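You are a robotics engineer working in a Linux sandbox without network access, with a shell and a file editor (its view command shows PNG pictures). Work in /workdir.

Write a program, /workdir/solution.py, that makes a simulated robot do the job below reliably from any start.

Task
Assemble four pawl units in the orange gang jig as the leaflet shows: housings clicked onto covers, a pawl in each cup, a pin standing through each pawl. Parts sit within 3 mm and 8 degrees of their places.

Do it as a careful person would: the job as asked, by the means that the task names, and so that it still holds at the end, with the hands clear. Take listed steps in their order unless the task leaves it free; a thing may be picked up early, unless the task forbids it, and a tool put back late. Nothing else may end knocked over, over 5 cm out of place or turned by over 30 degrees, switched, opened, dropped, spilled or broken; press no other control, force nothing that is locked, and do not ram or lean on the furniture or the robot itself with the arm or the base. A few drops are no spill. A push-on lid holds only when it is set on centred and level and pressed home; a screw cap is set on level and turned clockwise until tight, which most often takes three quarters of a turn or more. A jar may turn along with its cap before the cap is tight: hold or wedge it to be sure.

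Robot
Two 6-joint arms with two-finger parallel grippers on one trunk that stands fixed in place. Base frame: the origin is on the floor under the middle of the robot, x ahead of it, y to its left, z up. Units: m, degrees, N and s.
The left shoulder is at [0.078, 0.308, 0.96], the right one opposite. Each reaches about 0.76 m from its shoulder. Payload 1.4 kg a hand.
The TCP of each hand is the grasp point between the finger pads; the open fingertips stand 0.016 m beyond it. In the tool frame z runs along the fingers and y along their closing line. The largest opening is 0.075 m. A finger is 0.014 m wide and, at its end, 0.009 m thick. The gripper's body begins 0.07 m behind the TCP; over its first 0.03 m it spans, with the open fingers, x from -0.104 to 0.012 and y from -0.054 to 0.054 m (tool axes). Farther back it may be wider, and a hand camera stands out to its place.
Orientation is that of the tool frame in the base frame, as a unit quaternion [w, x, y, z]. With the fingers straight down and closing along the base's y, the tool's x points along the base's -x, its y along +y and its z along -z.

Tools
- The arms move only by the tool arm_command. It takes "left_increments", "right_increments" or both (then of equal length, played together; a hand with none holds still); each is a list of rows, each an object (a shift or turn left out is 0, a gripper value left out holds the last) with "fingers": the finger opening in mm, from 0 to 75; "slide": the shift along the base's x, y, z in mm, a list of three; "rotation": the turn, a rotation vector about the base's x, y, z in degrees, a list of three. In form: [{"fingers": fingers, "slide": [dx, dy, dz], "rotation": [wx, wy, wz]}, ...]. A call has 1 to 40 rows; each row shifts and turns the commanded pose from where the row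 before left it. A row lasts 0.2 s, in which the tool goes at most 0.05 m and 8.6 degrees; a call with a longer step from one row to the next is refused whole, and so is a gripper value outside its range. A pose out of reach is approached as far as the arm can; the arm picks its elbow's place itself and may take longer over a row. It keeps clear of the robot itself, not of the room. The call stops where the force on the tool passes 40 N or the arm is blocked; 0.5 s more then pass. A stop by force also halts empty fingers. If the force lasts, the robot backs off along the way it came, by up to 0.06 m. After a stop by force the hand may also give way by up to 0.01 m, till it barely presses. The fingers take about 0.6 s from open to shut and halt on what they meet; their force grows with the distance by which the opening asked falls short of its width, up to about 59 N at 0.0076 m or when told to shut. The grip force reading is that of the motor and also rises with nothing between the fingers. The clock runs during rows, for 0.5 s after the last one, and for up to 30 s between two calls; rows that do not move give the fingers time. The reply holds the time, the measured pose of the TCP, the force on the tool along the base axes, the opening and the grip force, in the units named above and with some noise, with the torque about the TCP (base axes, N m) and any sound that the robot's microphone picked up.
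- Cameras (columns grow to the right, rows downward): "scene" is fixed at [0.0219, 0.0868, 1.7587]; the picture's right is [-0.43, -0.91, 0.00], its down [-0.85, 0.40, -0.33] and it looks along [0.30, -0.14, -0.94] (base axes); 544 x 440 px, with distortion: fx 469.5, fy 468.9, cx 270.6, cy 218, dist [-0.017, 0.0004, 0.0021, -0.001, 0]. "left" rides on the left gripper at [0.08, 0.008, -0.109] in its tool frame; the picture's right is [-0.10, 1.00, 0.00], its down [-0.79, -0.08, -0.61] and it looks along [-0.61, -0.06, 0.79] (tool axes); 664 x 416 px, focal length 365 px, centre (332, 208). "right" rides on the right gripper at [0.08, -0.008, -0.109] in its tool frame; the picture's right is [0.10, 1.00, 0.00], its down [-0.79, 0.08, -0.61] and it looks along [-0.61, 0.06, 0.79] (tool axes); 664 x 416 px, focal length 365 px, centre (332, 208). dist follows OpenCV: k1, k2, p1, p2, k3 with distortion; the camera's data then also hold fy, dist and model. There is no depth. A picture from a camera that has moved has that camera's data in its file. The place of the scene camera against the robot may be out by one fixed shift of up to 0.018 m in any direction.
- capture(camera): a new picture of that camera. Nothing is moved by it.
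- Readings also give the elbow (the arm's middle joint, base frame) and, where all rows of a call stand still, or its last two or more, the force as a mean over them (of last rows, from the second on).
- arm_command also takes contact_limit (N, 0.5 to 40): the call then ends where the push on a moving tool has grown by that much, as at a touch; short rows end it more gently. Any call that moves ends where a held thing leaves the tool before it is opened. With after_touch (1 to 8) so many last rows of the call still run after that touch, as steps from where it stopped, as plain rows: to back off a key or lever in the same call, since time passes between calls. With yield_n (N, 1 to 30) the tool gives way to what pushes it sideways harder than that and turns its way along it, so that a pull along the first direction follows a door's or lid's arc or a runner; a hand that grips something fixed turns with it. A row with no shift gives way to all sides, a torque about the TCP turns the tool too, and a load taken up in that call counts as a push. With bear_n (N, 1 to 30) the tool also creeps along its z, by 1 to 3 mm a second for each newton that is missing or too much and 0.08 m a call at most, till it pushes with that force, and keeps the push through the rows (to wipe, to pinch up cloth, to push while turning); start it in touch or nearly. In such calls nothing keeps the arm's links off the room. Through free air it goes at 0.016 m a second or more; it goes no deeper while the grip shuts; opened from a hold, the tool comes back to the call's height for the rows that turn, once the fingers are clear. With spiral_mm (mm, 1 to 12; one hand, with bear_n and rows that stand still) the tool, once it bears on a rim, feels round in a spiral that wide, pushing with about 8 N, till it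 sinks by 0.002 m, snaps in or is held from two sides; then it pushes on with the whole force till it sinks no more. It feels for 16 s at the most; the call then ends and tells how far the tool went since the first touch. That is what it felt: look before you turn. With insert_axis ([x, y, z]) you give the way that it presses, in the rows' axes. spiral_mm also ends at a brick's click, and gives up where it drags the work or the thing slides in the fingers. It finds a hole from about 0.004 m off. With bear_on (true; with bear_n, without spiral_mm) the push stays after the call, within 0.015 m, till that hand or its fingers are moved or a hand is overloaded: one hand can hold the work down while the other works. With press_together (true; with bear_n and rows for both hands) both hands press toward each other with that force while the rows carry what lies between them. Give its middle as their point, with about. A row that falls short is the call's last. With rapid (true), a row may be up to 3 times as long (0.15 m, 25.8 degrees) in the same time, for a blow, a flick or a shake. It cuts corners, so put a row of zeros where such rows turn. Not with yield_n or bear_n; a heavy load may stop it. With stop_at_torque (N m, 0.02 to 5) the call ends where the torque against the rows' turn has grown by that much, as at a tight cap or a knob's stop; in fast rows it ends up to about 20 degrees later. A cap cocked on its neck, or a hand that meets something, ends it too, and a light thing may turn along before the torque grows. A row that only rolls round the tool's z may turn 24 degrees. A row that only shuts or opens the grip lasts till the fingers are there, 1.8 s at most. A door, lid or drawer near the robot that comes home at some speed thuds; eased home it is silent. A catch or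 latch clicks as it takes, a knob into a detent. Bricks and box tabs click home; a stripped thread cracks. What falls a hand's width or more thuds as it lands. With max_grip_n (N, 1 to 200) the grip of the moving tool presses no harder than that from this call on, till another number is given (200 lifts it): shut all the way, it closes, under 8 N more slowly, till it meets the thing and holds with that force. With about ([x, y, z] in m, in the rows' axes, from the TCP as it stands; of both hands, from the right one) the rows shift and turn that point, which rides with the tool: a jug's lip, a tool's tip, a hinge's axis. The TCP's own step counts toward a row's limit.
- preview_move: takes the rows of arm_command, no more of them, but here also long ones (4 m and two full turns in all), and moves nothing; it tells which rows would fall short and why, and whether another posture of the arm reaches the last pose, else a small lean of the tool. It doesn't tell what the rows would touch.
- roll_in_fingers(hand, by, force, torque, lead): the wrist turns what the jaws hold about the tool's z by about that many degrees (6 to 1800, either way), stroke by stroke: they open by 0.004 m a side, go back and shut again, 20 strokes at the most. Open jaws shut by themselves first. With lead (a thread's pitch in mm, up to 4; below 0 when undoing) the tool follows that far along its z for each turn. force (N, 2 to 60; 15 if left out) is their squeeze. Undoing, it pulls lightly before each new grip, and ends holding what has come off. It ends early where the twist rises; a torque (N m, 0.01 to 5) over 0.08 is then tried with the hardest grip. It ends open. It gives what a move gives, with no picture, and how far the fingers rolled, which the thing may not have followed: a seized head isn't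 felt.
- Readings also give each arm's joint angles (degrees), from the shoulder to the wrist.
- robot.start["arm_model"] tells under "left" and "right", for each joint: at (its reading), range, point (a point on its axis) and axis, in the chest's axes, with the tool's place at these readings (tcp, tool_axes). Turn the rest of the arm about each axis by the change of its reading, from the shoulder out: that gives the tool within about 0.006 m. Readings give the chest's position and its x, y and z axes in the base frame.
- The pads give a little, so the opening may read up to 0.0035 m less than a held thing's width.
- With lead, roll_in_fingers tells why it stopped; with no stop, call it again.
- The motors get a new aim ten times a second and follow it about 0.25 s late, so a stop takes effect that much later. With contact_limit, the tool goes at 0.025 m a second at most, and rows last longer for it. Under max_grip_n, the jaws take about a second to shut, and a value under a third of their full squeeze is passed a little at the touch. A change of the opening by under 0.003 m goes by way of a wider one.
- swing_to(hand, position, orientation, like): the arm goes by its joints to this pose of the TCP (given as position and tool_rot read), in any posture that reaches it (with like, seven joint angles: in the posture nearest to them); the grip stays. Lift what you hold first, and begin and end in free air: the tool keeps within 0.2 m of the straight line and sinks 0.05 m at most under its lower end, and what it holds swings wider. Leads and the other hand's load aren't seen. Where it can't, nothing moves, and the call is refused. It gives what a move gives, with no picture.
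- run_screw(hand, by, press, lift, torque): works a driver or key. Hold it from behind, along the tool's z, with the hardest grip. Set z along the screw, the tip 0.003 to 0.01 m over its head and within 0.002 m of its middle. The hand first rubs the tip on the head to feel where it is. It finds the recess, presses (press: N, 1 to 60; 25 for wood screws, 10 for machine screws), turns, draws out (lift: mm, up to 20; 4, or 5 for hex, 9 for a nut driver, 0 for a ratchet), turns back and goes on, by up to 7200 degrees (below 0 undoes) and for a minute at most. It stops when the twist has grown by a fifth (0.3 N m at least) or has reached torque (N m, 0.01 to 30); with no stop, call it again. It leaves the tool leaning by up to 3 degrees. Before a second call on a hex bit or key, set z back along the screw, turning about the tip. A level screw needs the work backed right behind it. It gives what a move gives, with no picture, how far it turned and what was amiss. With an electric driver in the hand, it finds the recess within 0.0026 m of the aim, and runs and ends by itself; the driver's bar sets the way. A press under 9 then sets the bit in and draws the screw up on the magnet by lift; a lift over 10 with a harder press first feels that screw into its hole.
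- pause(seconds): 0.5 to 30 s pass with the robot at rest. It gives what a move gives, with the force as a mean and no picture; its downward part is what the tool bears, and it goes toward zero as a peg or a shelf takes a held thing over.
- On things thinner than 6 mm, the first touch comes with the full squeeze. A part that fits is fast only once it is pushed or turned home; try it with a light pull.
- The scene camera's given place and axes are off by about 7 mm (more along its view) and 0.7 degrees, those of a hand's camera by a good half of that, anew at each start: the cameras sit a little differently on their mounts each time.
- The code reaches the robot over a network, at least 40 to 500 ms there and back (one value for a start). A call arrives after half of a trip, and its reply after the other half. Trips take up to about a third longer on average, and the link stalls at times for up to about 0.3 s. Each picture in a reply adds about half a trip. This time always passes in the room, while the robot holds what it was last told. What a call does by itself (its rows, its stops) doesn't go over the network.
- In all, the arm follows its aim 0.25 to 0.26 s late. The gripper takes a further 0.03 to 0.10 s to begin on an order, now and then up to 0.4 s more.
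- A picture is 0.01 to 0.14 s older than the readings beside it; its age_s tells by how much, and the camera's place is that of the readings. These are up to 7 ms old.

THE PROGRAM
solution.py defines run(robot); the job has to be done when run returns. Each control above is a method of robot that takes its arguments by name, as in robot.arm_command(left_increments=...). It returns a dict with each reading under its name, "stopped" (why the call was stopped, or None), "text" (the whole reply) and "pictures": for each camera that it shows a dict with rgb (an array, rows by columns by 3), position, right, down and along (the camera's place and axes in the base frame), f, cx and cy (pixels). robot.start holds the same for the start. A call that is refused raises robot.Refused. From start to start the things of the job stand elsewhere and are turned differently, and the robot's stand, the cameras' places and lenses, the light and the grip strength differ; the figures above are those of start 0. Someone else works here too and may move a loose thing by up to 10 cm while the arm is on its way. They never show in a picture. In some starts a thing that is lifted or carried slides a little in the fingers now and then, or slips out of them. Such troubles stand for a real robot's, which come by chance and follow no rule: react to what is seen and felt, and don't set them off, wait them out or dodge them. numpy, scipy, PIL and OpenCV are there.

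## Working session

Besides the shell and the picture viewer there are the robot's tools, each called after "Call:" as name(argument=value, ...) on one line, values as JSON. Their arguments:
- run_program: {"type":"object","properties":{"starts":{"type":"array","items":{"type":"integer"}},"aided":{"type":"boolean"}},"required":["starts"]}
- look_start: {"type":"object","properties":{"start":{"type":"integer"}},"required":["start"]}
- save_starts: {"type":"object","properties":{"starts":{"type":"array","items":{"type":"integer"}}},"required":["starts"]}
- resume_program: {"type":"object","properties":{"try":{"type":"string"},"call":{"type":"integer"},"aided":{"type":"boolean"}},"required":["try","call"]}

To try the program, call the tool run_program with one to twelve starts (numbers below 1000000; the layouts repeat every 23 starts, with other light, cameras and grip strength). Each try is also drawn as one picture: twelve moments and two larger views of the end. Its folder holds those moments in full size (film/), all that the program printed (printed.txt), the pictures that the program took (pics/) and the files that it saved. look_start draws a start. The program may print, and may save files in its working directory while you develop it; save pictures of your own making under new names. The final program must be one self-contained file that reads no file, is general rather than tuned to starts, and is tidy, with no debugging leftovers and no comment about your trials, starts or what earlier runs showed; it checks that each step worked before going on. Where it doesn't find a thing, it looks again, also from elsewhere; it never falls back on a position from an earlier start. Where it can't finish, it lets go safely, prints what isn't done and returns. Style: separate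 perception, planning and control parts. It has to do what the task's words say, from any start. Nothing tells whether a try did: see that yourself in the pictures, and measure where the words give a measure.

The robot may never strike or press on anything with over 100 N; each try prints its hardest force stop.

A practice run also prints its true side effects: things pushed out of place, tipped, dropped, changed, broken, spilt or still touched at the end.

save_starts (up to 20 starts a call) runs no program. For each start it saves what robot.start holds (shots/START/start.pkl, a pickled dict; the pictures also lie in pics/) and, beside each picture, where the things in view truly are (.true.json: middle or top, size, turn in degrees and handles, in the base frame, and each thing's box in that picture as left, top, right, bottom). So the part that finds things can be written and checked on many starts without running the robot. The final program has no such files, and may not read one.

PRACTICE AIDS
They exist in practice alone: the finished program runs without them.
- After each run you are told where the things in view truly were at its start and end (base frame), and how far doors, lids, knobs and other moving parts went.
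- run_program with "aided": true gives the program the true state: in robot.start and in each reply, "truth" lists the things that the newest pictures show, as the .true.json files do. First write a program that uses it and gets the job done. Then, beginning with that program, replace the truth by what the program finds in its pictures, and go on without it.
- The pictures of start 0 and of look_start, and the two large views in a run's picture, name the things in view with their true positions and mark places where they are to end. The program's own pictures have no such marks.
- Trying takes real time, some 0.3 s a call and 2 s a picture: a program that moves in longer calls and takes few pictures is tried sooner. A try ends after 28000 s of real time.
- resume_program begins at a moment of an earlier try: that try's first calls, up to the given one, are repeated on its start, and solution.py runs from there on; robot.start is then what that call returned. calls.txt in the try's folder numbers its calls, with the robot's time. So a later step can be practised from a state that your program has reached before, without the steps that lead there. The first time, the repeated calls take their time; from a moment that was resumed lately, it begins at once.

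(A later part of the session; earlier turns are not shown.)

```bash
cd /workdir && cat src/d_track.py
```

```text
# ============================================================================
# Perception
# ============================================================================

# Weights of red, green and blue; the least of their sums falls off toward the outside of each kind of edge.
CUES = {"white": [(0.1, 0.45, 0.45)], "orange": [(1, 0, 0)], "blue": [(0, 0, 1)], "dark": [(-0.2, -0.4, -0.4)],
        "grey": [(0.5, 0, -1), (-1, 0, 0.5)], "on orange": [(-1, 0, 0)], "any": [(0.33, 0.33, 0.33)],
        "neutral": [(1, 0, -1), (-1, 0, 1)], "pale": [(1, 0, 0), (0, 0, 1)],
        "finger": [(1, -0.7, -0.7), (-0.6, 0, 0.2)]}


class Values:
    """Estimated numbers."""

    def __init__(self, values):
        self.values = np.array(values, float)
        self.size = self.values.size

    def nudge(self, change):
        self.values = self.values + change.reshape(self.values.shape)


class Placed:
    """Something with an estimated pose."""

    size = 6

    def __init__(self, frame):
        self.pose = frame

    def nudge(self, change):
        self.pose = self.pose @ from_twist(change)


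class Body(Placed):
    """A thing of known shape. While a hand carries it, its pose is given in that camera's axes.

    A `loose` one may be moved by others, a `buried` one is out of sight, and `misses` counts the
    latest pictures in a row that should have shown it and did not.
    """

    buried, misses = False, 0

    def __init__(self, kind, frame, carrier=None):
        super().__init__(frame)
        self.kind, self.shape, self.carrier, self.loose = kind, shape_of(kind), carrier, kind in PARTS

    @property
    def small(self):
        return self.shape.radius < 20

    @property
    def least_share(self):
        """How much of its outline a picture must bear out to show it; a pin's shank is often too faint."""
        return 0.4 if self.loose and self.kind != "pin" else 0.24

    @property
    def middle(self):
        return apply(self.pose, self.shape.middle)


class Belief:
    """One joint Gaussian over the errors of all that is estimated."""

    def __init__(self):
        self.nodes, self.cov = [], np.zeros((0, 0))

    def span(self, *nodes):
        starts = dict(zip(self.nodes, np.cumsum([0] + [node.size for node in self.nodes])))
        return np.concatenate([starts[node] + np.arange(node.size) for node in nodes])

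    def of(self, *nodes):
        span = self.span(*nodes)
        return self.cov[np.ix_(span, span)]

    def tie(self, node, noise, parents=()):
        """Makes a node's error the sum of noise and of its parents' errors, each through a matrix."""
        if node not in self.nodes:
            self.nodes.append(node)
            self.cov = np.pad(self.cov, (0, node.size))
        rows, own = np.zeros((node.size, len(self.cov))), self.span(node)
        for parent, matrix in parents:
            rows[:, self.span(parent)] += matrix
        cross = rows @ self.cov
        self.cov[own], self.cov[:, own] = cross, cross.T
        self.cov[np.ix_(own, own)] = cross @ rows.T + noise

    def loosen(self, node, noise):
        self.tie(node, noise, [(node, np.eye(node.size))])

    def fade(self, node, kept, deviations):
        """Forgets all but a share of what is known of each of a node's values."""
        node.values = node.values * kept.reshape(node.values.shape)
        self.tie(node, np.diag(np.square(deviations) * (1 - kept ** 2)), [(node, np.diag(kept))])

    def drop(self, node):
        own = self.span(node)
        self.cov = np.delete(np.delete(self.cov, own, 0), own, 1)
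        self.nodes.remove(node)

    def update(self, nodes, information, pull):
        """Takes in a measurement of some nodes, given in information form."""
        span = self.span(*nodes)
        gain = self.cov[:, span] @ np.linalg.inv(np.eye(len(span)) + information @ self.of(*nodes))
        self.cov = self.cov - gain @ information @ self.cov[span]
        self.cov = (self.cov + self.cov.T) / 2
        nudge_all(self.nodes, gain @ pull)

    def measure(self, nodes, rows, residuals, deviations):
        weighted = np.transpose(rows) / np.square(deviations)
        self.update(nodes, weighted @ rows, weighted @ residuals)


def nudge_all(nodes, change):
    for node, part in zip(nodes, np.split(change, np.cumsum([node.size for node in nodes]))):
        node.nudge(part)


def camera_pose(picture):
    return pose(1000 * np.asarray(picture["position"], float),
                orthogonal(np.c_[picture["right"], picture["down"], picture["along"]]))


def tool_pose(reply, side):
    return pose(1000 * np.asarray(reply[side + "_position"], float),
                Rotation.from_quat(np.roll(reply[side + "_tool_rot"], -1)).as_matrix())


class Rig:
    """Where a hand and its camera truly are, given what the motors read.

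    Each link is off its motor by an offset, a sag under load, a share of the gear's play and a
    remainder that wanders as the arm moves. Every picture refines these, and also the `bloom`:
    by how many pixels this camera shows each kind of edge too far out and, last, by how many
    millimetres the fingers are wider open than they read.
    """

    PLAY = 0.145 * DEG
    WANDER = np.array([0.08, 0.1, 0.1, 0.15, 0.15, 0.15]) * DEG

    def __init__(self, belief, start, side):
        self.belief, self.side, self.chain = belief, side, Chain(start, side)
        self.outward = np.sign(self.chain.points[0, 1])
        self.mount = inv(tool_pose(start, side)) @ camera_pose(start["pictures"][side])
        self.hand = Body("hand", inv(self.mount), side)
        self.errors = Values([np.zeros(6), np.zeros(6), (1, 0, 0, 0, 0.7, 0.7), np.zeros(6)])
        self.table, self.bloom = Values([740.0]), Values(np.zeros(len(CUES) + 1))
        self.joints, self.play = self.chain.posture(tool_pose(start, side)), np.zeros(6)
        self.held, self.grasp, self.sureness = None, None, 0.0
        deviations = np.r_[np.full(6, 2 * DEG), np.full(6, 0.3 * DEG), np.full(6, 0.3), self.WANDER]
        belief.tie(self.errors, np.diag(deviations ** 2))
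        belief.tie(self.table, np.diag([12.0 ** 2]))
        belief.tie(self.bloom, 0.35 ** 2 * np.eye(self.bloom.size))
        lever = adjoint(self.mount)
        belief.tie(self.hand, lever @ spread(4.5, 0.4) @ lever.T)
        self.open_to(1000 * start[side + "_width"])

    def open_to(self, width):
        self.width, self.hand.shape = width, shape_of("hand").opened(width)

    def follow(self, read_tool):
        joints = self.chain.posture(read_tool)
        travel = np.abs(joints - self.joints) / DEG
        self.joints, self.play = joints, self.play_at(joints)
        self.unsettle(np.exp(-travel / 3 - np.linalg.norm(travel) / 40))

    def unsettle(self, kept):
        """Forgets all but a share of what is known of the wandering remainder."""
        self.belief.fade(self.errors, np.r_[np.ones(18), np.broadcast_to(kept, 6)], np.tile(self.WANDER, 4))

    def play_at(self, joints):
        return np.clip(self.play - (joints - self.joints), -self.PLAY, self.PLAY)

    def causes(self, joints):
        return np.array([np.ones(6), self.chain.loads(joints), self.play_at(joints), np.ones(6)])

    def links(self, joints):
        return joints + (self.errors.values * self.causes(joints)).sum(0)

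    def tool(self, joints=None):
        return raised(self.chain.forward(self.links(self.joints if joints is None else joints)),
                      -self.table.values[0])

    def camera(self):
        return self.tool() @ inv(self.hand.pose)

    def camera_parents(self):
        """How the camera's pose hangs on what is estimated."""
        links = self.links(self.joints)
        points, axes = self.chain.screws(links)
        to_camera = adjoint(self.hand.pose @ inv(self.chain.forward(links)))
        by_link = to_camera @ np.c_[np.cross(points, axes), axes].T
        return [(self.errors, np.hstack([by_link * cause for cause in self.causes(self.joints)])),
                (self.table, -to_camera[:, 2:3]), (self.hand, -adjoint(self.hand.pose))]

    def rough_postures(self, tools):
        """What the motors would read with the hand at many poses, to within a degree."""
        return self.chain.inverse(raised(tools, self.table.values[0])) + self.joints - self.links(self.joints)

    def rough_tools(self, postures):
        return raised(self.chain.forward(postures - self.joints + self.links(self.joints)), -self.table.values[0])

    def within_limits(self, tools):
        """Poses near the given ones that keep the joints off their limits; not a number beyond the arm's length."""
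        low, high = self.chain.limits
        return self.rough_tools(np.clip(self.rough_postures(tools), low + 2.5 * DEG, high - 2.5 * DEG))

    def posture(self, tool):
        """What the motors will read once the hand has gone from here to this pose."""
        links, joints = self.chain.posture(raised(tool, self.table.values[0])), self.joints
        for _ in range(12):
            joints = joints + links - self.links(joints)
        return joints


def sample(image, pixels):
    pixels = np.asarray(pixels, np.float32)
    return cv2.remap(image, pixels[..., 0], pixels[..., 1], cv2.INTER_LINEAR, borderMode=cv2.BORDER_REPLICATE)


def ramp(values, low, high):
    return np.clip((values - low) / (high - low), 0, 1)


def surroundings(image):
    """An image with its small dark spots filled in."""
    return cv2.morphologyEx(image, cv2.MORPH_CLOSE, np.ones((55, 55), np.uint8))


class View(Placed):
    """One picture of a hand's camera, with that camera's estimated pose."""

    def __init__(self, picture, rig):
        super().__init__(rig.camera())
        self.rig, self.rgb = rig, np.asarray(picture["rgb"], np.float32)
        self.focal = float(picture["f"])
        self.centre = np.array([picture["cx"], picture["cy"]], float) - 0.5
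        self.limit = np.array([self.rgb.shape[1] - 1, 0.76 * self.rgb.shape[0]])
        self.clear = np.ones(self.rgb.shape[:2], bool)
        self.images, self.scores = {}, {}

    def pixels(self, points):
        """Projects points that are given in the camera's axes."""
        return points[..., :2] / np.maximum(points[..., 2:], 1) * self.focal + self.centre

    def project(self, points):
        return self.pixels(apply(inv(self.pose), points))

    def inside(self, pixels, margin=0):
        """Whether pixels lie in the part of the picture that the palm leaves free."""
        return np.all((pixels >= margin) & (pixels <= self.limit - margin), axis=-1)

    def shows(self, pixels):
        column, row = np.moveaxis(np.clip(pixels, 0, self.limit).astype(int), -1, 0)
        return self.inside(pixels, 2) & self.clear[row, column]

    def to_camera(self, body):
        return body.pose if body.carrier else inv(self.pose) @ body.pose

    def mask_out(self, bodies):
        """Notes which pixels the hand and its load cover."""
        covered = np.zeros(self.rgb.shape[:2], np.uint8)
        for body in bodies:
            for corners in body.shape.lumps():
                outline = np.clip(self.pixels(apply(body.pose, corners)), -3000, 3000)
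                cv2.fillConvexPoly(covered, cv2.convexHull(np.round(outline).astype(np.int32)), 1)
        self.clear = cv2.dilate(covered, np.ones((9, 9), np.uint8)) == 0

    def cue(self, name, blur=0):
        """A grey picture in which the named material is brighter than what lies around it."""
        if (name, blur) not in self.images:
            self.images[name, blur] = cv2.GaussianBlur(self.cue(name), (0, 0), blur) if blur \
                else np.min([self.rgb @ weights for weights in np.float32(CUES[name])], axis=0)
        return self.images[name, blur]

    def material(self, name):
        """A picture that steps up by about one where the named material begins."""
        if (name, "material") not in self.images:
            colours = cv2.GaussianBlur(self.rgb, (0, 0), 0.7) + 4
            red, green, blue = np.moveaxis(colours, -1, 0)
            if name == "orange":
                image = ramp(red / green, 1.25, 1.5) * ramp(red, 35, 60)
            elif name == "white":
                image = np.log(np.maximum(colours.min(-1), 50))
            elif name == "blue":
                table = (green > 1.2 * red) & (blue > 0.95 * green) & (blue < 1.4 * green) & (green > 40)
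                cast = np.median((blue / green)[table]) if table.any() else 1.15
                image = ramp(blue / green / cast, 1.08, 1.22) * ramp(blue, 45, 70)
            else:
                tint = np.clip(np.maximum(blue - 0.75 * red, red - 1.2 * blue), 0, 120)
                teal = np.log(green / red)
                teal -= np.median(teal[~self.clear])
                table = surroundings(teal)
                image = np.maximum(ramp(tint / (surroundings(tint) + 1), 0.36, 0.22),
                                   ramp(table, 0.08, 0.14) * ramp(teal / np.maximum(table, 0.1), 0.45, 0.25))
                image *= ramp(red / blue, 1.9, 1.6) * ramp(blue, 150, 115)
            self.images[name, "material"] = image.astype(np.float32)
        return self.images[name, "material"]


def first_met(view, points, bodies, beyond=False):
    """The number of the first body on the sight line to each point (in the camera's axes), or past it; else -1."""
    rays, met = unit(points), np.full(len(points), -1)
    far = np.linalg.norm(points, axis=1) + 500 * beyond
    for number, body in enumerate(bodies):
        frame = view.to_camera(body)
        middle, back = apply(frame, body.shape.middle), inv(frame)
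        near = np.nonzero(middle @ middle - (rays @ middle) ** 2 < body.shape.radius ** 2)[0]
        if len(near):
            distances = body.shape.meets(back[:3, 3], rays[near] @ back[:3, :3].T, far[near])
            met[near[distances < far[near]]], far[near] = number, distances
    return met


class Edges:
    """The edge samples of one body that a view shows, about one to three pixels."""

    def __init__(self, view, body, others):
        self.view, self.body = view, body
        shape, frame = body.shape, view.to_camera(body)
        back = frame[:3, :3].T
        points, first, second = apply(frame, shape.points), shape.first @ back, shape.second @ back
        facing_first, facing_second = (first * points).sum(1) < 0, (second * points).sum(1) < 0
        across = np.cross(unit(points), shape.tangents @ back)
        extent = np.linalg.norm(across, axis=1) * shape.length * view.focal / np.maximum(points[:, 2], 1)
        usable = np.where(shape.rim, facing_second, facing_first != facing_second)
        usable &= (points[:, 2] > 15) & view.inside(view.pixels(points), 4)
        index = np.nonzero(usable)[0]
        index = index[np.diff(np.r_[0, np.cumsum(extent[index])] // (1.5 if body.small else 3)) > 0]
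        points, rim, across = points[index], shape.rim[index, None], unit(across[index])
        flank = np.where(rim, shape.first[index] * (1, 1, 0) @ back, first[index] + second[index])
        across *= np.sign((across * flank).sum(1))[:, None]
        lift = 1.3 * shape.voxel
        outer = points + lift * np.where(rim, unit(flank) / 2 + second[index], across)
        keep = first_met(view, outer - lift / 2 * unit(points), [body]) < 0
        keep[keep] = first_met(view, outer[keep] - 1.5 * unit(points[keep]), others) < 0
        if shape.shade:
            beside, outline = points + np.maximum(1.5 * lift, 0.004 * points[:, 2:]) * across, keep & ~rim[:, 0]
            unlike = np.array([other.shape.shade != shape.shade for other in (body, *others)] + [True])
            keep[outline] = unlike[first_met(view, beside[outline], (body, *others), beyond=True)]
        if keep.any() and not body.carrier:
            keep[keep] = view.shows(view.pixels(points[keep]))
        self.index, self.across = index[keep], across[keep] @ back.T
        self.extent = np.maximum(extent[self.index], 1.5 if body.small else 3)
        self.cues = shape.cues[self.index]
        self.project()

    def project(self):
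        """Projects the samples anew; `rows` gives their shift in pixels per twist of the body and bloom."""
        view, shape, frame = self.view, self.body.shape, self.view.to_camera(self.body)
        rotation = frame[:3, :3]
        local = shape.points[self.index]
        points = apply(frame, local)
        self.pixels, self.depth = view.pixels(points), points[:, 2]
        along = view.pixels(points + 0.1 * shape.tangents[self.index] @ rotation.T) - self.pixels
        outward = view.pixels(points + 0.1 * self.across @ rotation.T) - self.pixels
        normals = unit(along[:, ::-1] * (1, -1))
        self.normals = normals * np.where((normals * outward).sum(1) < 0, -1, 1)[:, None]
        scaled = self.normals * view.focal / points[:, 2:]
        by_point = np.c_[scaled, -(scaled * points[:, :2]).sum(1) / self.depth] @ rotation
        self.rows = np.c_[by_point, np.cross(local, by_point), self.cues[:, None] == np.array(list(CUES)),
                          (self.cues == "finger") * np.sign(local[:, 1]) * by_point[:, 1] / 2]
        self.pixels += (self.rows[:, 6:] @ view.rig.bloom.values)[:, None] * self.normals

    def greys(self, pixels, blur=0):
        """Each sample's cue at a row of pixels."""
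        greys = np.zeros(pixels.shape[:2], np.float32)
        for cue in set(self.cues):
            greys[self.cues == cue] = sample(self.view.cue(cue, blur), pixels[self.cues == cue])
        return greys

    def slide(self, deviation):
        """Offsets along the normals after the one shift of the whole outline that suits the picture best."""
        steps = np.linspace(-3, 3, 2 * int(min(2 * deviation, 16)) + 1) * deviation
        shifts = grid(steps, steps)
        gain = np.median(self.depth) / self.depth
        blur = 1 if deviation < 10 else 2
        pixels = self.pixels[:, None] + gain[:, None, None] * shifts
        inner, outer = (self.greys(pixels + k * blur * self.normals[:, None], blur) for k in (-1.5, 1.5))
        step = np.clip(8 * (inner - outer) / (np.abs(inner) + np.abs(outer) + 50), -1, 1)
        step[self.cues == "any"] = np.abs(step[self.cues == "any"]) / 2
        merit = self.extent @ step / self.extent.sum() - 0.012 * (shifts ** 2).sum(1) / deviation ** 2
        return gain * (self.normals @ shifts[merit.argmax()]), np.full(len(gain), ramp(merit.max(), 0.1, 0.5))

    def search(self, reach):
        """Offset in pixels along the normal, and strength, of the likeliest edge at each sample."""
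        reach = np.broadcast_to(reach, len(self.index))[:, None]
        half = int(2 * reach.max()) + 6
        offsets = np.arange(-half, half + 1) * 0.5
        line = self.pixels[:, None] + offsets[:, None] * self.normals[:, None]
        sideways = (self.normals[:, ::-1] * (1, -1) * np.minimum(self.extent / 3, 1.5)[:, None])[:, None]
        profile = sum(self.greys(line + k * sideways) for k in (-1, 0, 1)) / 3
        slope = -2 * ndimage.gaussian_filter1d(profile, 1.2, axis=1, order=1)
        slope[self.cues == "any"] = np.abs(slope[self.cues == "any"])
        contrast = slope / (np.abs(ndimage.gaussian_filter1d(profile, 3, axis=1)) + 25)
        peak = (slope >= np.roll(slope, 1, 1)) & (slope > np.roll(slope, -1, 1)) & (np.abs(offsets) <= reach)
        merit = (peak & self.view.inside(line, 1)) * np.sqrt(np.clip(contrast, 0, 0.4)) \
            * np.exp(-(offsets / reach) ** 2)
        rows, best = np.arange(len(line)), np.clip(merit.argmax(1), 1, 2 * half - 1)
        before, at, after = (slope[rows, best + k] for k in (-1, 0, 1))
        fine = np.clip((before - after) / np.minimum(before - 2 * at + after, -1e-6) / 2, -1, 1)
        return offsets[best] + fine / 2, ramp(contrast[rows, best], 0.025, 0.095) * (merit[rows, best] > 0)

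    def agreement(self):
        """The length of edge, in pixels, that the picture bears out, and the length that it should."""
        offsets, strength = self.search(2.0)
        return np.array([np.minimum(1, 2 * strength) * np.exp(-(offsets / 1.2) ** 2) @ self.extent,
                         self.extent.sum()])


class Fit:
    """Trial poses for views and bodies, under which the bodies' edges lie on the pictures'.

    `shares` tells for each body how much of its visible edge was found, `lengths` how long that edge is.
    """

    REACHES = (9, 7, 5, 3.5, 2.5, 2, 2)

    def __init__(self, scene, views, bodies, first_guess=()):
        self.belief = scene.belief
        self.nodes = [*views, *bodies, *dict.fromkeys(view.rig.bloom for view in views)]
        self.prior = self.belief.of(*self.nodes)
        self.state = np.r_[first_guess, np.zeros(len(self.prior) - len(first_guess))]
        self.information, self.pull = np.zeros_like(self.prior), np.zeros(len(self.prior))
        saved, edges = [dict(vars(node)) for node in self.nodes], []
        nudge_all(self.nodes, self.state)
        for step, reach in enumerate(self.REACHES):
            if step in (0, 3):
                edges = [Edges(view, body, scene.others(view, body)) for view in views for body in bodies]
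                edges = [edge for edge in edges if len(edge.index) >= 6]
            self._solve([self._measure(edge, reach, slide=step == 0) for edge in edges], reach)
            self._restore(saved)
            nudge_all(self.nodes, self.state)
            for edge in edges:
                edge.project()
        totals = {body: sum((e.agreement() for e in edges if e.body is body), np.zeros(2)) for body in bodies}
        self.lengths = {body: length for body, (_, length) in totals.items()}
        self.shares = {body: found / max(length, 1) for body, (found, length) in totals.items()}
        self.poses = {body: body.pose for body in bodies}
        self._restore(saved)

    def _restore(self, saved):
        for node, fields in zip(self.nodes, saved):
            vars(node).update(fields)

    def _measure(self, edges, reach, slide):
        starts = dict(zip(self.nodes, np.cumsum([0] + [node.size for node in self.nodes])))
        bloom = edges.view.rig.bloom
        link = np.zeros((6 + bloom.size, len(self.state)))
        link[:6, starts[edges.body] + np.arange(6)] = np.eye(6)
        link[6:, starts[bloom] + np.arange(bloom.size)] = np.eye(bloom.size)
        if not edges.body.carrier:
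            link[:6, starts[edges.view] + np.arange(6)] = -adjoint(inv(edges.view.to_camera(edges.body)))
        deviations = np.sqrt(np.abs((edges.rows @ (link @ self.prior @ link.T) * edges.rows).sum(1)))
        typical = np.percentile(deviations, 70)
        offsets, strength = edges.slide(min(typical, 20)) if slide and typical > 2 \
            else edges.search(np.clip(3 * deviations, 2.5, max(reach, 2.5)))
        weights = strength * edges.extent / 3 / max(1.0, edges.extent.sum() / 600) ** 0.5
        pixel = np.median(edges.depth) / edges.view.focal
        slop = np.diag(np.r_[[pixel] * 3, [pixel / edges.body.shape.radius] * 3, np.ones(bloom.size)] ** 2) / 16
        return link, edges.rows, offsets + edges.rows @ link @ self.state, weights, slop, slide and typical > 2

    def _solve(self, measurements, reach):
        """Robust least squares; `slop` keeps any one outline from counting as exact."""
        for scale in reach * np.array([0.6, 0.4, 0.3, 0.25]):
            self.information, self.pull = np.zeros_like(self.prior), np.zeros(len(self.prior))
            for link, rows, offsets, weights, slop, slid in measurements:
                misfit = (offsets - rows @ link @ self.state) / scale * (not slid)
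                weighted = rows.T * (weights / (1 + misfit ** 2) ** 2 / max(0.5, reach / 4) ** 2)
                soft = link.T @ np.linalg.inv(np.eye(len(link)) + weighted @ rows @ slop * (100 if slid else 1))
                self.information += soft @ weighted @ rows @ link
                self.pull += soft @ weighted @ offsets
            self.state = self.prior @ np.linalg.solve(np.eye(len(self.state)) + self.information @ self.prior,
                                                      self.pull)

    def commit(self):
        self.belief.update(self.nodes, self.information, self.pull)
```

```bash
cd /workdir && cat src/e_scene.py src/f_small.py
```

```text
class Scene:
    """All that is known of the table and of the two hands."""

    def __init__(self, start):
        self.belief, self.bodies, self.views = Belief(), [], []
        self.rigs = {side: Rig(self.belief, start, side) for side in SIDES}

    def all(self, *kinds):
        return [body for body in self.bodies if body.kind in kinds]

    def one(self, kind):
        return next(iter(self.all(kind)), None)

    def standing(self):
        return [body for body in self.bodies if not body.carrier]

    def others(self, view, body):
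        """The bodies that may hide this one in a view, or show behind it."""
        carried = (view.rig.hand, view.rig.held) if body.carrier else ()
        return [other for other in (*carried, *self.standing()) if other not in (body, None) and other.kind != "leaflet"]

    def put(self, body, frame, noise, parents=()):
        """Gives a body a new pose, whose error hangs on those of the parents."""
        body.pose = frame
        self.belief.tie(body, noise, parents)
        if body not in self.bodies:
            self.bodies.append(body)

    def put_on(self, body, support, relative, noise):
        self.put(body, support.pose @ relative, noise, [(support, adjoint(inv(relative)))])

    def put_seen(self, body, frame, view, noise):
        """Enters a body at the height of `frame` on the sight line from a view."""
        to_world = np.kron(np.eye(2), frame[:3, :3])
        ray = frame[:3, 3] - view.pose[:3, 3]
        level = np.diag([1.0, 1, 1, 0, 0, 1])
        level[:3, 2] -= ray / ray[2]
        self.put(body, frame, to_world.T @ noise @ to_world,
                 [(view, to_world.T @ level @ to_world @ adjoint(inv(frame) @ view.pose))])

    def forget(self, body):
        self.bodies.remove(body)
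        self.belief.drop(body)

    def bench(self):
        """The near right and far left corner of the bench; a cautious guess while the rack is unknown."""
        rack = self.one("rack")
        return np.add(BENCH, rack.pose[:2, 3]) if rack else np.array([(300, -450), (900, 450)])

    def grab(self, rig, body, grasp):
        """Moves a body into the hand, whose pads have centred it and squared it up."""
        frame, pinch = inv(rig.camera()) @ body.pose @ grasp.pose @ inv(grasp.settled), grasp.pinch
        parents = [(node, -adjoint(inv(frame)) @ matrix) for node, matrix in rig.camera_parents()]
        self.put(body, frame, np.zeros((6, 6)), [(body, np.eye(6)), *parents])
        body.carrier, rig.held, rig.grasp, rig.sureness = rig.side, body, grasp, 1.0
        self.stir(rig, (0.3, 2, 0.2), (2, 1.5, 2.5))
        self.belief.loosen(body, spread(0, (0, 0, 4 * (body.kind == "pawl"))))
        in_hand = inv(rig.hand.pose) @ body.pose
        closing = in_hand[1, :3]
        square = np.array([AHEAD, LEFT] if abs(closing[2]) > 0.7 else [UP])
        rows = np.vstack([np.r_[closing, np.cross(pinch, closing)], np.c_[0 * square, np.cross(square, closing)]])
        self.belief.measure([body, rig.hand], np.c_[rows, -rows @ adjoint(inv(in_hand))],
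                            -np.r_[apply(in_hand, pinch)[1], square @ closing], [0.2] + [0.8 * DEG] * len(square))

    def stir(self, rig, shift, angle):
        """Allows that the held body has moved by so much, in the tool's axes, about where it is pinched."""
        body = rig.held
        lever = adjoint(pose(rig.grasp.pinch, (inv(body.pose) @ rig.hand.pose)[:3, :3]))
        self.belief.loosen(body, lever @ spread(shift, angle) @ lever.T)

    def let_go(self, rig, shift, angle):
        """Leaves the held body where the hand has it, give or take so much."""
        body, rig.held = rig.held, None
        parents = [(node, adjoint(inv(body.pose)) @ matrix) for node, matrix in rig.camera_parents()]
        self.put(body, rig.camera() @ body.pose, spread(shift, angle), [(body, np.eye(6)), *parents])
        body.carrier = None

    def observe(self, side, picture):
        """Takes a picture in: first the fingers or what they hold, then all that stands in view."""
        rig = self.rigs[side]
        rig.follow(camera_pose(picture) @ inv(rig.mount))
        view = View(picture, rig)
        self.belief.tie(view, spread(0.1, 0.02), rig.camera_parents())
        self.views.append(view)
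        if len(self.views) > 16:
            self.belief.drop(self.views.pop(0))
        if rig.held:
            self.track_load(view)
        else:
            self.track_hand(view)
        view.mask_out([body for body in (rig.hand, rig.held) if body])
        self.track(view, [body for body in self.standing() if worth_tracking(view, body)])
        return view

    def track(self, view, bodies):
        """Fits bodies to a view, leaving out those that the picture doesn't bear out."""
        while bodies:
            fit = Fit(self, [view], bodies)
            view.scores.update({body: (fit.shares[body], fit.lengths[body]) for body in bodies})
            kept = [body for body in bodies if fit.shares[body] > body.least_share]
            if not any(fit.lengths[body] for body in bodies if body not in kept):
                fit.commit()
                break
            bodies = kept
        for body, (share, length) in view.scores.items():
            if length > (50 if body.small else 130):
                body.misses = body.misses + 1 if share < body.least_share else 0

    def track_hand(self, view):
        """Fits the fingers; while their place is open to doubt, from several starting points."""
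        rig, hand = view.rig, view.rig.hand
        self.belief.fade(rig.bloom, np.r_[np.ones(len(CUES)), 0], 0.6)
        doubt = np.sqrt(np.diag(self.belief.of(hand))[:2])
        shifts = grid((-1, 0, 1), (-1, 0, 1)) * doubt if doubt.min() > 1 else np.zeros((1, 2))
        fit = max((Fit(self, [view], [hand], np.r_[np.zeros(6), shift]) for shift in shifts),
                  key=lambda fit: fit.shares[hand])
        view.scores[hand] = fit.shares[hand], fit.lengths[hand]
        if fit.shares[hand] > 0.62:
            fit.commit()

    def track_load(self, view):
        """Fits what the hand holds; where that fits badly, tries whether it has slid or turned in the fingers."""
        rig, body = view.rig, view.rig.held
        start, cov, pinch = body.pose, self.belief.cov.copy(), pose(rig.grasp.pinch)
        closing = (inv(start) @ rig.hand.pose)[:3, 1]

        def tried(shift, spin=0, swing=0):
            body.pose, self.belief.cov = start, cov.copy()
            self.stir(rig, (shift, shift / 8, shift), (shift, 4 * shift, shift))
            body.pose = start @ pinch @ pose(rotation=rot(swing * DEG * closing) @ turn(UP, spin * DEG)) @ inv(pinch)
            self.belief.loosen(body, spread(0, (0, 0, 5 * shift * (body.kind == "pawl"))))
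            fit = Fit(self, [view], [body])
            return fit.shares[body] - shift / 20 - abs(swing) / 300, fit, body.pose, self.belief.cov

        trials = [tried(0)]
        if trials[0][0] < 0.9 * rig.sureness:
            trials.append(tried(0.7))
        if max(trial[0] for trial in trials) < max(0.75 * rig.sureness, 0.45):
            spins = range(-45, 46, 15) if body.kind == "pawl" else [0]
            swings = [0] if body.kind == "pin" else (-16, 0, 16)
            trials += [tried(1.5, spin, swing) for spin, swing in grid(spins, swings)]
        length = trials[0][1].lengths[body]
        _, fit, frame, best_cov = max(trials, key=lambda trial: trial[0] * min(trial[1].lengths[body], length))
        view.scores[body] = fit.shares[body], fit.lengths[body]
        body.pose, self.belief.cov = start, cov
        if fit.shares[body] > 0.45:
            body.pose, self.belief.cov = frame, best_cov
            fit.commit()
            rig.sureness = (rig.sureness + fit.shares[body]) / 2

    def adopt(self, views, guesses, least_share, least_length):
        """Enters the best of some guesses (kind, pose, noise) at one new body, if the views bear it out."""
        def tried(kind, frame, noise):
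            body = Body(kind, frame)
            self.put_seen(body, frame, views[-1], noise)
            return body, Fit(self, views, [body])

        merits = []
        for guess in guesses:
            body, fit = tried(*guess)
            good = fit.shares[body] > least_share and fit.lengths[body] > least_length
            merits.append(good * fit.shares[body] * fit.lengths[body] ** 0.25)
            self.forget(body)
        if max(merits, default=0) == 0:
            return None
        body, fit = tried(*guesses[np.argmax(merits)])
        fit.commit()
        views[-1].scores[body] = fit.shares[body], fit.lengths[body]
        return body


def worth_tracking(view, body):
    middle = apply(inv(view.pose), body.middle)
    reach = 260 if body.small else 520
    return body.kind != "leaflet" and not body.buried and 20 < middle[2] and np.linalg.norm(middle) < reach + body.shape.radius \
        and view.inside(view.pixels(middle), -body.shape.radius * view.focal / middle[2])


def outline_field(views, material, height, cell):
    """The directions in which a material begins, on a level plane, and the plane's points."""
    xs, ys = np.arange(130, 860, cell), np.arange(-680, 680, cell)
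    points = np.stack([*np.meshgrid(xs, ys, indexing="ij"), np.full((len(xs), len(ys)), height)], -1)
    total, count = 0, 0
    for view in views:
        pixels = view.project(points)
        seen = view.shows(pixels) & (np.linalg.norm(points - view.pose[:3, 3], axis=-1) < 640)
        level = sample(view.material(material), pixels)
        slope = np.stack([ndimage.gaussian_filter(level, 1.2, order=order) for order in ((1, 0), (0, 1))], -1)
        total = total + slope / (np.linalg.norm(slope, axis=-1, keepdims=True) + 0.04) * seen[..., None]
        count = count + seen
    return (total / np.maximum(count, 1)[..., None]).astype(np.float32), points


def find_outlines(views, kind, material, height, cell, yaws, least):
    """Yields places where the pictures show a shape's outline, best first, each as its likeliest poses."""
    field, points = outline_field(views, material, height, cell)
    shape = shape_of(kind)
    rim = shape.rim & (shape.cues == material) & (np.abs(shape.points[:, 2] - height) < 7)
    half = int(np.linalg.norm(shape.points[rim, :2], axis=1).max() / cell) + 2
    padded, scores = np.pad(field, ((half, half), (half, half), (0, 0))), []
    for rotation in turn(UP, yaws * DEG):
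        stencil = np.zeros((2 * half + 1, 2 * half + 1, 2), np.float32)
        cells = np.round(shape.points[rim] @ rotation[:2].T / cell).astype(int) + half
        np.add.at(stencil, tuple(cells.T), -shape.first[rim] @ rotation[:2].T * shape.length[rim, None])
        scores.append(cv2.matchTemplate(padded, stencil, cv2.TM_CCORR) / shape.length[rim].sum())
    scores = np.array(scores)
    for _ in range(6):
        if scores.max() < least:
            return
        place = np.unravel_index(scores.argmax(), scores.shape)[1:]
        near = np.linalg.norm(points - points[place], axis=-1) < 45
        local, frames = scores[:, near], []
        for _ in range(2):
            k, cell_index = np.unravel_index(local.argmax(), local.shape)
            frames.append(flat_pose(*points[near][cell_index, :2], 0, yaws[k]))
            local[np.abs((yaws - yaws[k] + 180) % 360 - 180) < 25] = -1
        scores[:, near] = -1
        yield frames


def is_taken(scene, point, margin):
    """Whether a point on the table lies near the middle of a known shell, or under a fixture."""
    return any(np.linalg.norm((body.middle - point)[:2]) < 45 for body in scene.all("cover", "housing")
               if not body.carrier) or \
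        any(body.shape.distance(apply(inv(body.pose), point)) < margin
            for body in scene.all("jig", "strip", "rack", "leaflet"))


def discover(scene, view):
    """Looks in one view for the fixtures, covers and housings that are still unknown."""
    def on_table(shift, angle):
        return spread((shift, shift, 0.2), (0.15, 0.15, angle))

    if not scene.one("jig"):
        for frames in find_outlines([view], "jig", "orange", PLATE, 6, np.arange(-45, 45, 5), 0.4):
            guesses = [("jig", frames[0] @ flat_pose(0, 0, 0, yaw), on_table(6, 3)) for yaw in (0, 90, 180, 270)]
            if scene.adopt([view], guesses, 0.6, 900):
                break
    if not (scene.one("strip") and scene.one("rack")):
        for frames in find_outlines([view], "strip", "blue", 7, 3, np.arange(-90, 90, 4), 0.55):
            if not is_taken(scene, frames[0][:3, 3], 30):
                scene.adopt([view], [(kind, frames[0], on_table(4, 3)) for kind in ("strip", "rack")
                                     if not scene.one(kind)], 0.6, 200)
    if len(scene.all("cover", "housing")) < 2 * len(STATIONS):
        for like, height, least in (("cover", 17, 0.55), ("housing", 9, 0.3)):
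            for frames in find_outlines([view], like, "white", height, 2.5, np.arange(-180, 180, 10), least):
                if not is_taken(scene, frames[0][:3, 3], 15):
                    scene.adopt([view], [(kind, frame, on_table(4, 6))
                                         for kind in ("cover", "housing") for frame in frames], 0.65, 130)


def discover_leaflet(scene, views):
    for frames in find_outlines(views, "leaflet", "white", 1, 5, np.arange(-30, 31, 3), 0.35):
        if frames[0][0, 3] > 450:
            scene.put(Body("leaflet", frames[0]), frames[0], spread(5, 2))
            return


def dark_spots(scene, views, centre, reach):
    """Points around `centre` that look dark in every view that shows them, likeliest first."""
    points = np.stack(np.meshgrid(*(centre[k] + np.arange(-reach, reach, 2.0) for k in (0, 1)),
                                  centre[2] + np.arange(-6, 11, 4), indexing="ij"), -1)
    points = points.reshape(len(points), -1, 3)
    votes, count = 0, 0
    for view in views:
        pixels = view.project(points)
        seen = view.shows(pixels)
        votes = votes + seen * np.log(sample(cv2.GaussianBlur(view.material("grey"), (0, 0), 5), pixels) + 0.05)
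        count = count + seen
    darkness = np.exp(votes / np.maximum(count, 1)) * (count >= 2)
    points, darkness = points[darkness > 0.45], darkness[darkness > 0.45]
    for body in scene.standing():
        local = apply(inv(body.pose), points)
        if body.kind in ("strip", "rack"):
            darkness[np.hypot(local[:, 0] - BOLT[0], np.abs(local[:, 1]) - BOLT[1]) < 5] = 0
        else:
            distances = body.shape.distance(local)
            darkness *= (distances > (5 if body.kind == "pawl" else 1)) * np.where(distances < 12, 0.6, 1)
    while darkness.any():
        spot = points[darkness.argmax()]
        darkness[np.linalg.norm(points - spot, axis=1) < 9] = 0
        yield spot


def tangent_planes(view, spot):
    """Outward normals of the planes through the camera that touch the dark blob at a spot."""
    centre, radius = view.project(spot), 14 * view.focal / apply(inv(view.pose), spot)[2]
    rows, columns = np.indices(view.clear.shape)
    near = np.hypot(columns - centre[0], rows - centre[1]) < radius
    labels = ndimage.label(near & view.clear & (view.material("grey") > 0.5))[0]
    label = view.shows(centre) and labels[int(centre[1]), int(centre[0])]
    if not label:
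        return np.zeros((0, 3))
    blob, directions = np.argwhere(labels == label)[:, ::-1], circle(0, 0, 1)
    touches = blob[(blob @ directions.T).argmax(0)] + 0.5 * directions
    normals = np.c_[directions, -((touches - view.centre) * directions).sum(1) / view.focal]
    return unit(normals[view.shows(touches + 2 * directions)]) @ view.pose[:3, :3].T


@functools.cache
def all_rotations():
    heights = np.linspace(1, -1, 330)
    leans = turn(UP, 2.39996 * np.arange(330)) @ turn(LEFT, np.arccos(heights))
    return (leans[:, None] @ turn(UP, np.arange(0, 360, 10) * DEG)).reshape(-1, 3, 3)


def pawl_poses(views, spot, count=7):
    """The distinct poses of a pawl whose silhouettes best fill the dark blobs at a spot."""
    planes = [tangent_planes(view, spot) for view in views]
    if sum(len(normals) > 10 for normals in planes) < 2:
        return []
    normals = np.vstack(planes)
    levels = np.concatenate([own @ (view.pose[:3, 3] - spot) for own, view in zip(planes, views)])
    rotations, corners = all_rotations(), shape_of("pawl").corners
    corners = corners[ConvexHull(corners).vertices]
    gaps = levels - functools.reduce(np.maximum, (rotations @ corner @ normals.T for corner in corners))
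    rows, weights = np.c_[normals, np.ones(len(normals))], np.ones_like(gaps)
    for _ in range(3):
        normal_matrix = (weights @ (rows[:, :, None] * rows[:, None]).reshape(-1, 16)).reshape(-1, 4, 4)
        shifts = np.linalg.solve(normal_matrix + np.diag([0.01, 0.01, 0.01, 5]), ((weights * gaps) @ rows)[..., None])
        weights = 1 / (1 + (gaps - shifts[..., 0] @ rows.T) ** 2 / 0.5)
    merit, frames = weights.mean(1), []
    while len(frames) < count and merit.max() > 0.55:
        best = merit.argmax()
        frames.append(pose(spot + shifts[best, :3, 0], rotations[best]))
        merit[(rotations * rotations[best]).sum((1, 2)) > 1 + 2 * np.cos(30 * DEG)] = 0
    return frames


def discover_pawls(scene, views, centre, reach):
    """Enters the unknown pawls that some close views show around a point."""
    if len(views) < 2:
        return []
    found = []
    for spot in itertools.islice(dark_spots(scene, views, centre, reach), 14):
        if len(scene.all("pawl")) >= len(STATIONS) or any(np.linalg.norm(p.middle - spot) < 11 for p in found):
            continue
        rough = scene.adopt(views, [("pawl", frame, spread(1, 7)) for frame in pawl_poses(views, spot)], 0.45, 100)
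        if rough:
            scene.forget(rough)
            pawl = scene.adopt(views, [("pawl", rough.pose @ flat_pose(0, 0, 0, spin), spread(0.8, 7))
                                       for spin in (0, 120, 240)], 0.7, 100)
            if pawl and any(np.linalg.norm(p.middle - pawl.middle) < 6 for p in scene.all("pawl") if p is not pawl):
                scene.forget(pawl)
            elif pawl:
                settle_flat(scene, pawl)
                found.append(pawl)
    return found


def discover_pins(scene, views):
    """Enters the unknown pins that some close views show standing in the rack."""
    for frame in scene.one("rack").pose @ pose(grid([0], SLOTS, [RACK_FLOOR])):
        if views and all(apart(pin.pose, frame)[0] > 10 for pin in scene.all("pin")):
            scene.adopt(views, [("pin", frame, spread(0.4, (1.5, 1.5, 0)))], 0.3, 40)


def dropped_poses(kind, frame, seat):
    """Groups of guesses, likelier first, at how a part has come to rest that was let go at `frame` over its seat."""
    relative = inv(seat) @ frame
    x, y, yaw = *relative[:2, 3], yaw_of(relative)
    leans = [turn(UP, way * DEG) @ turn(LEFT, lean * DEG) @ turn(UP, (yaw - way) * DEG)
             for way, lean in grid(range(0, 360, 30), (16, 33))]
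    if kind == "pawl":
        corners = shape_of(kind).corners
        groups = [[flat_pose(x / 2, y / 2, 0, yaw + spin) for spin in (0, -14, 14)],
                  [flat_pose(0, 0, 0, yaw + spin) for spin in range(0, 360, 20)]
                  + [pose(-2 * lean[:, 2] * (1, 1, 0) - (corners @ lean[2]).min() * UP, lean) for lean in leans]]
    elif kind == "pin":
        floor = SEATS["pawl"] - SEATS["pin"]
        groups = [[np.eye(4), flat_pose(x, y, floor)], [pose(floor * UP - 6 * lean[:, 2] * (1, 1, 0), lean) for lean in leans]]
    else:
        groups = [[relative, np.eye(4)], [flat_pose(x, y, z, yaw + spin) for z, spin in grid((0, 6, 12, 20), (-12, 0, 12))]]
    return [seat @ np.array(group) for group in groups]


def settle_flat(scene, body):
    """Takes a body that looks nearly level to be level, and one that is nearly on the table to be on it."""
    if tilt_of(body.pose) < 9:
        up = body.pose[2, :3]
        scene.belief.measure([body], np.eye(6)[3:5], np.cross(UP, up)[:2], np.full(2, DEG))
        if abs(body.pose[2, 3]) < 2:
            scene.belief.measure([body], np.r_[up, 0, 0, 0][None], -body.pose[2:3, 3], [0.15])
```

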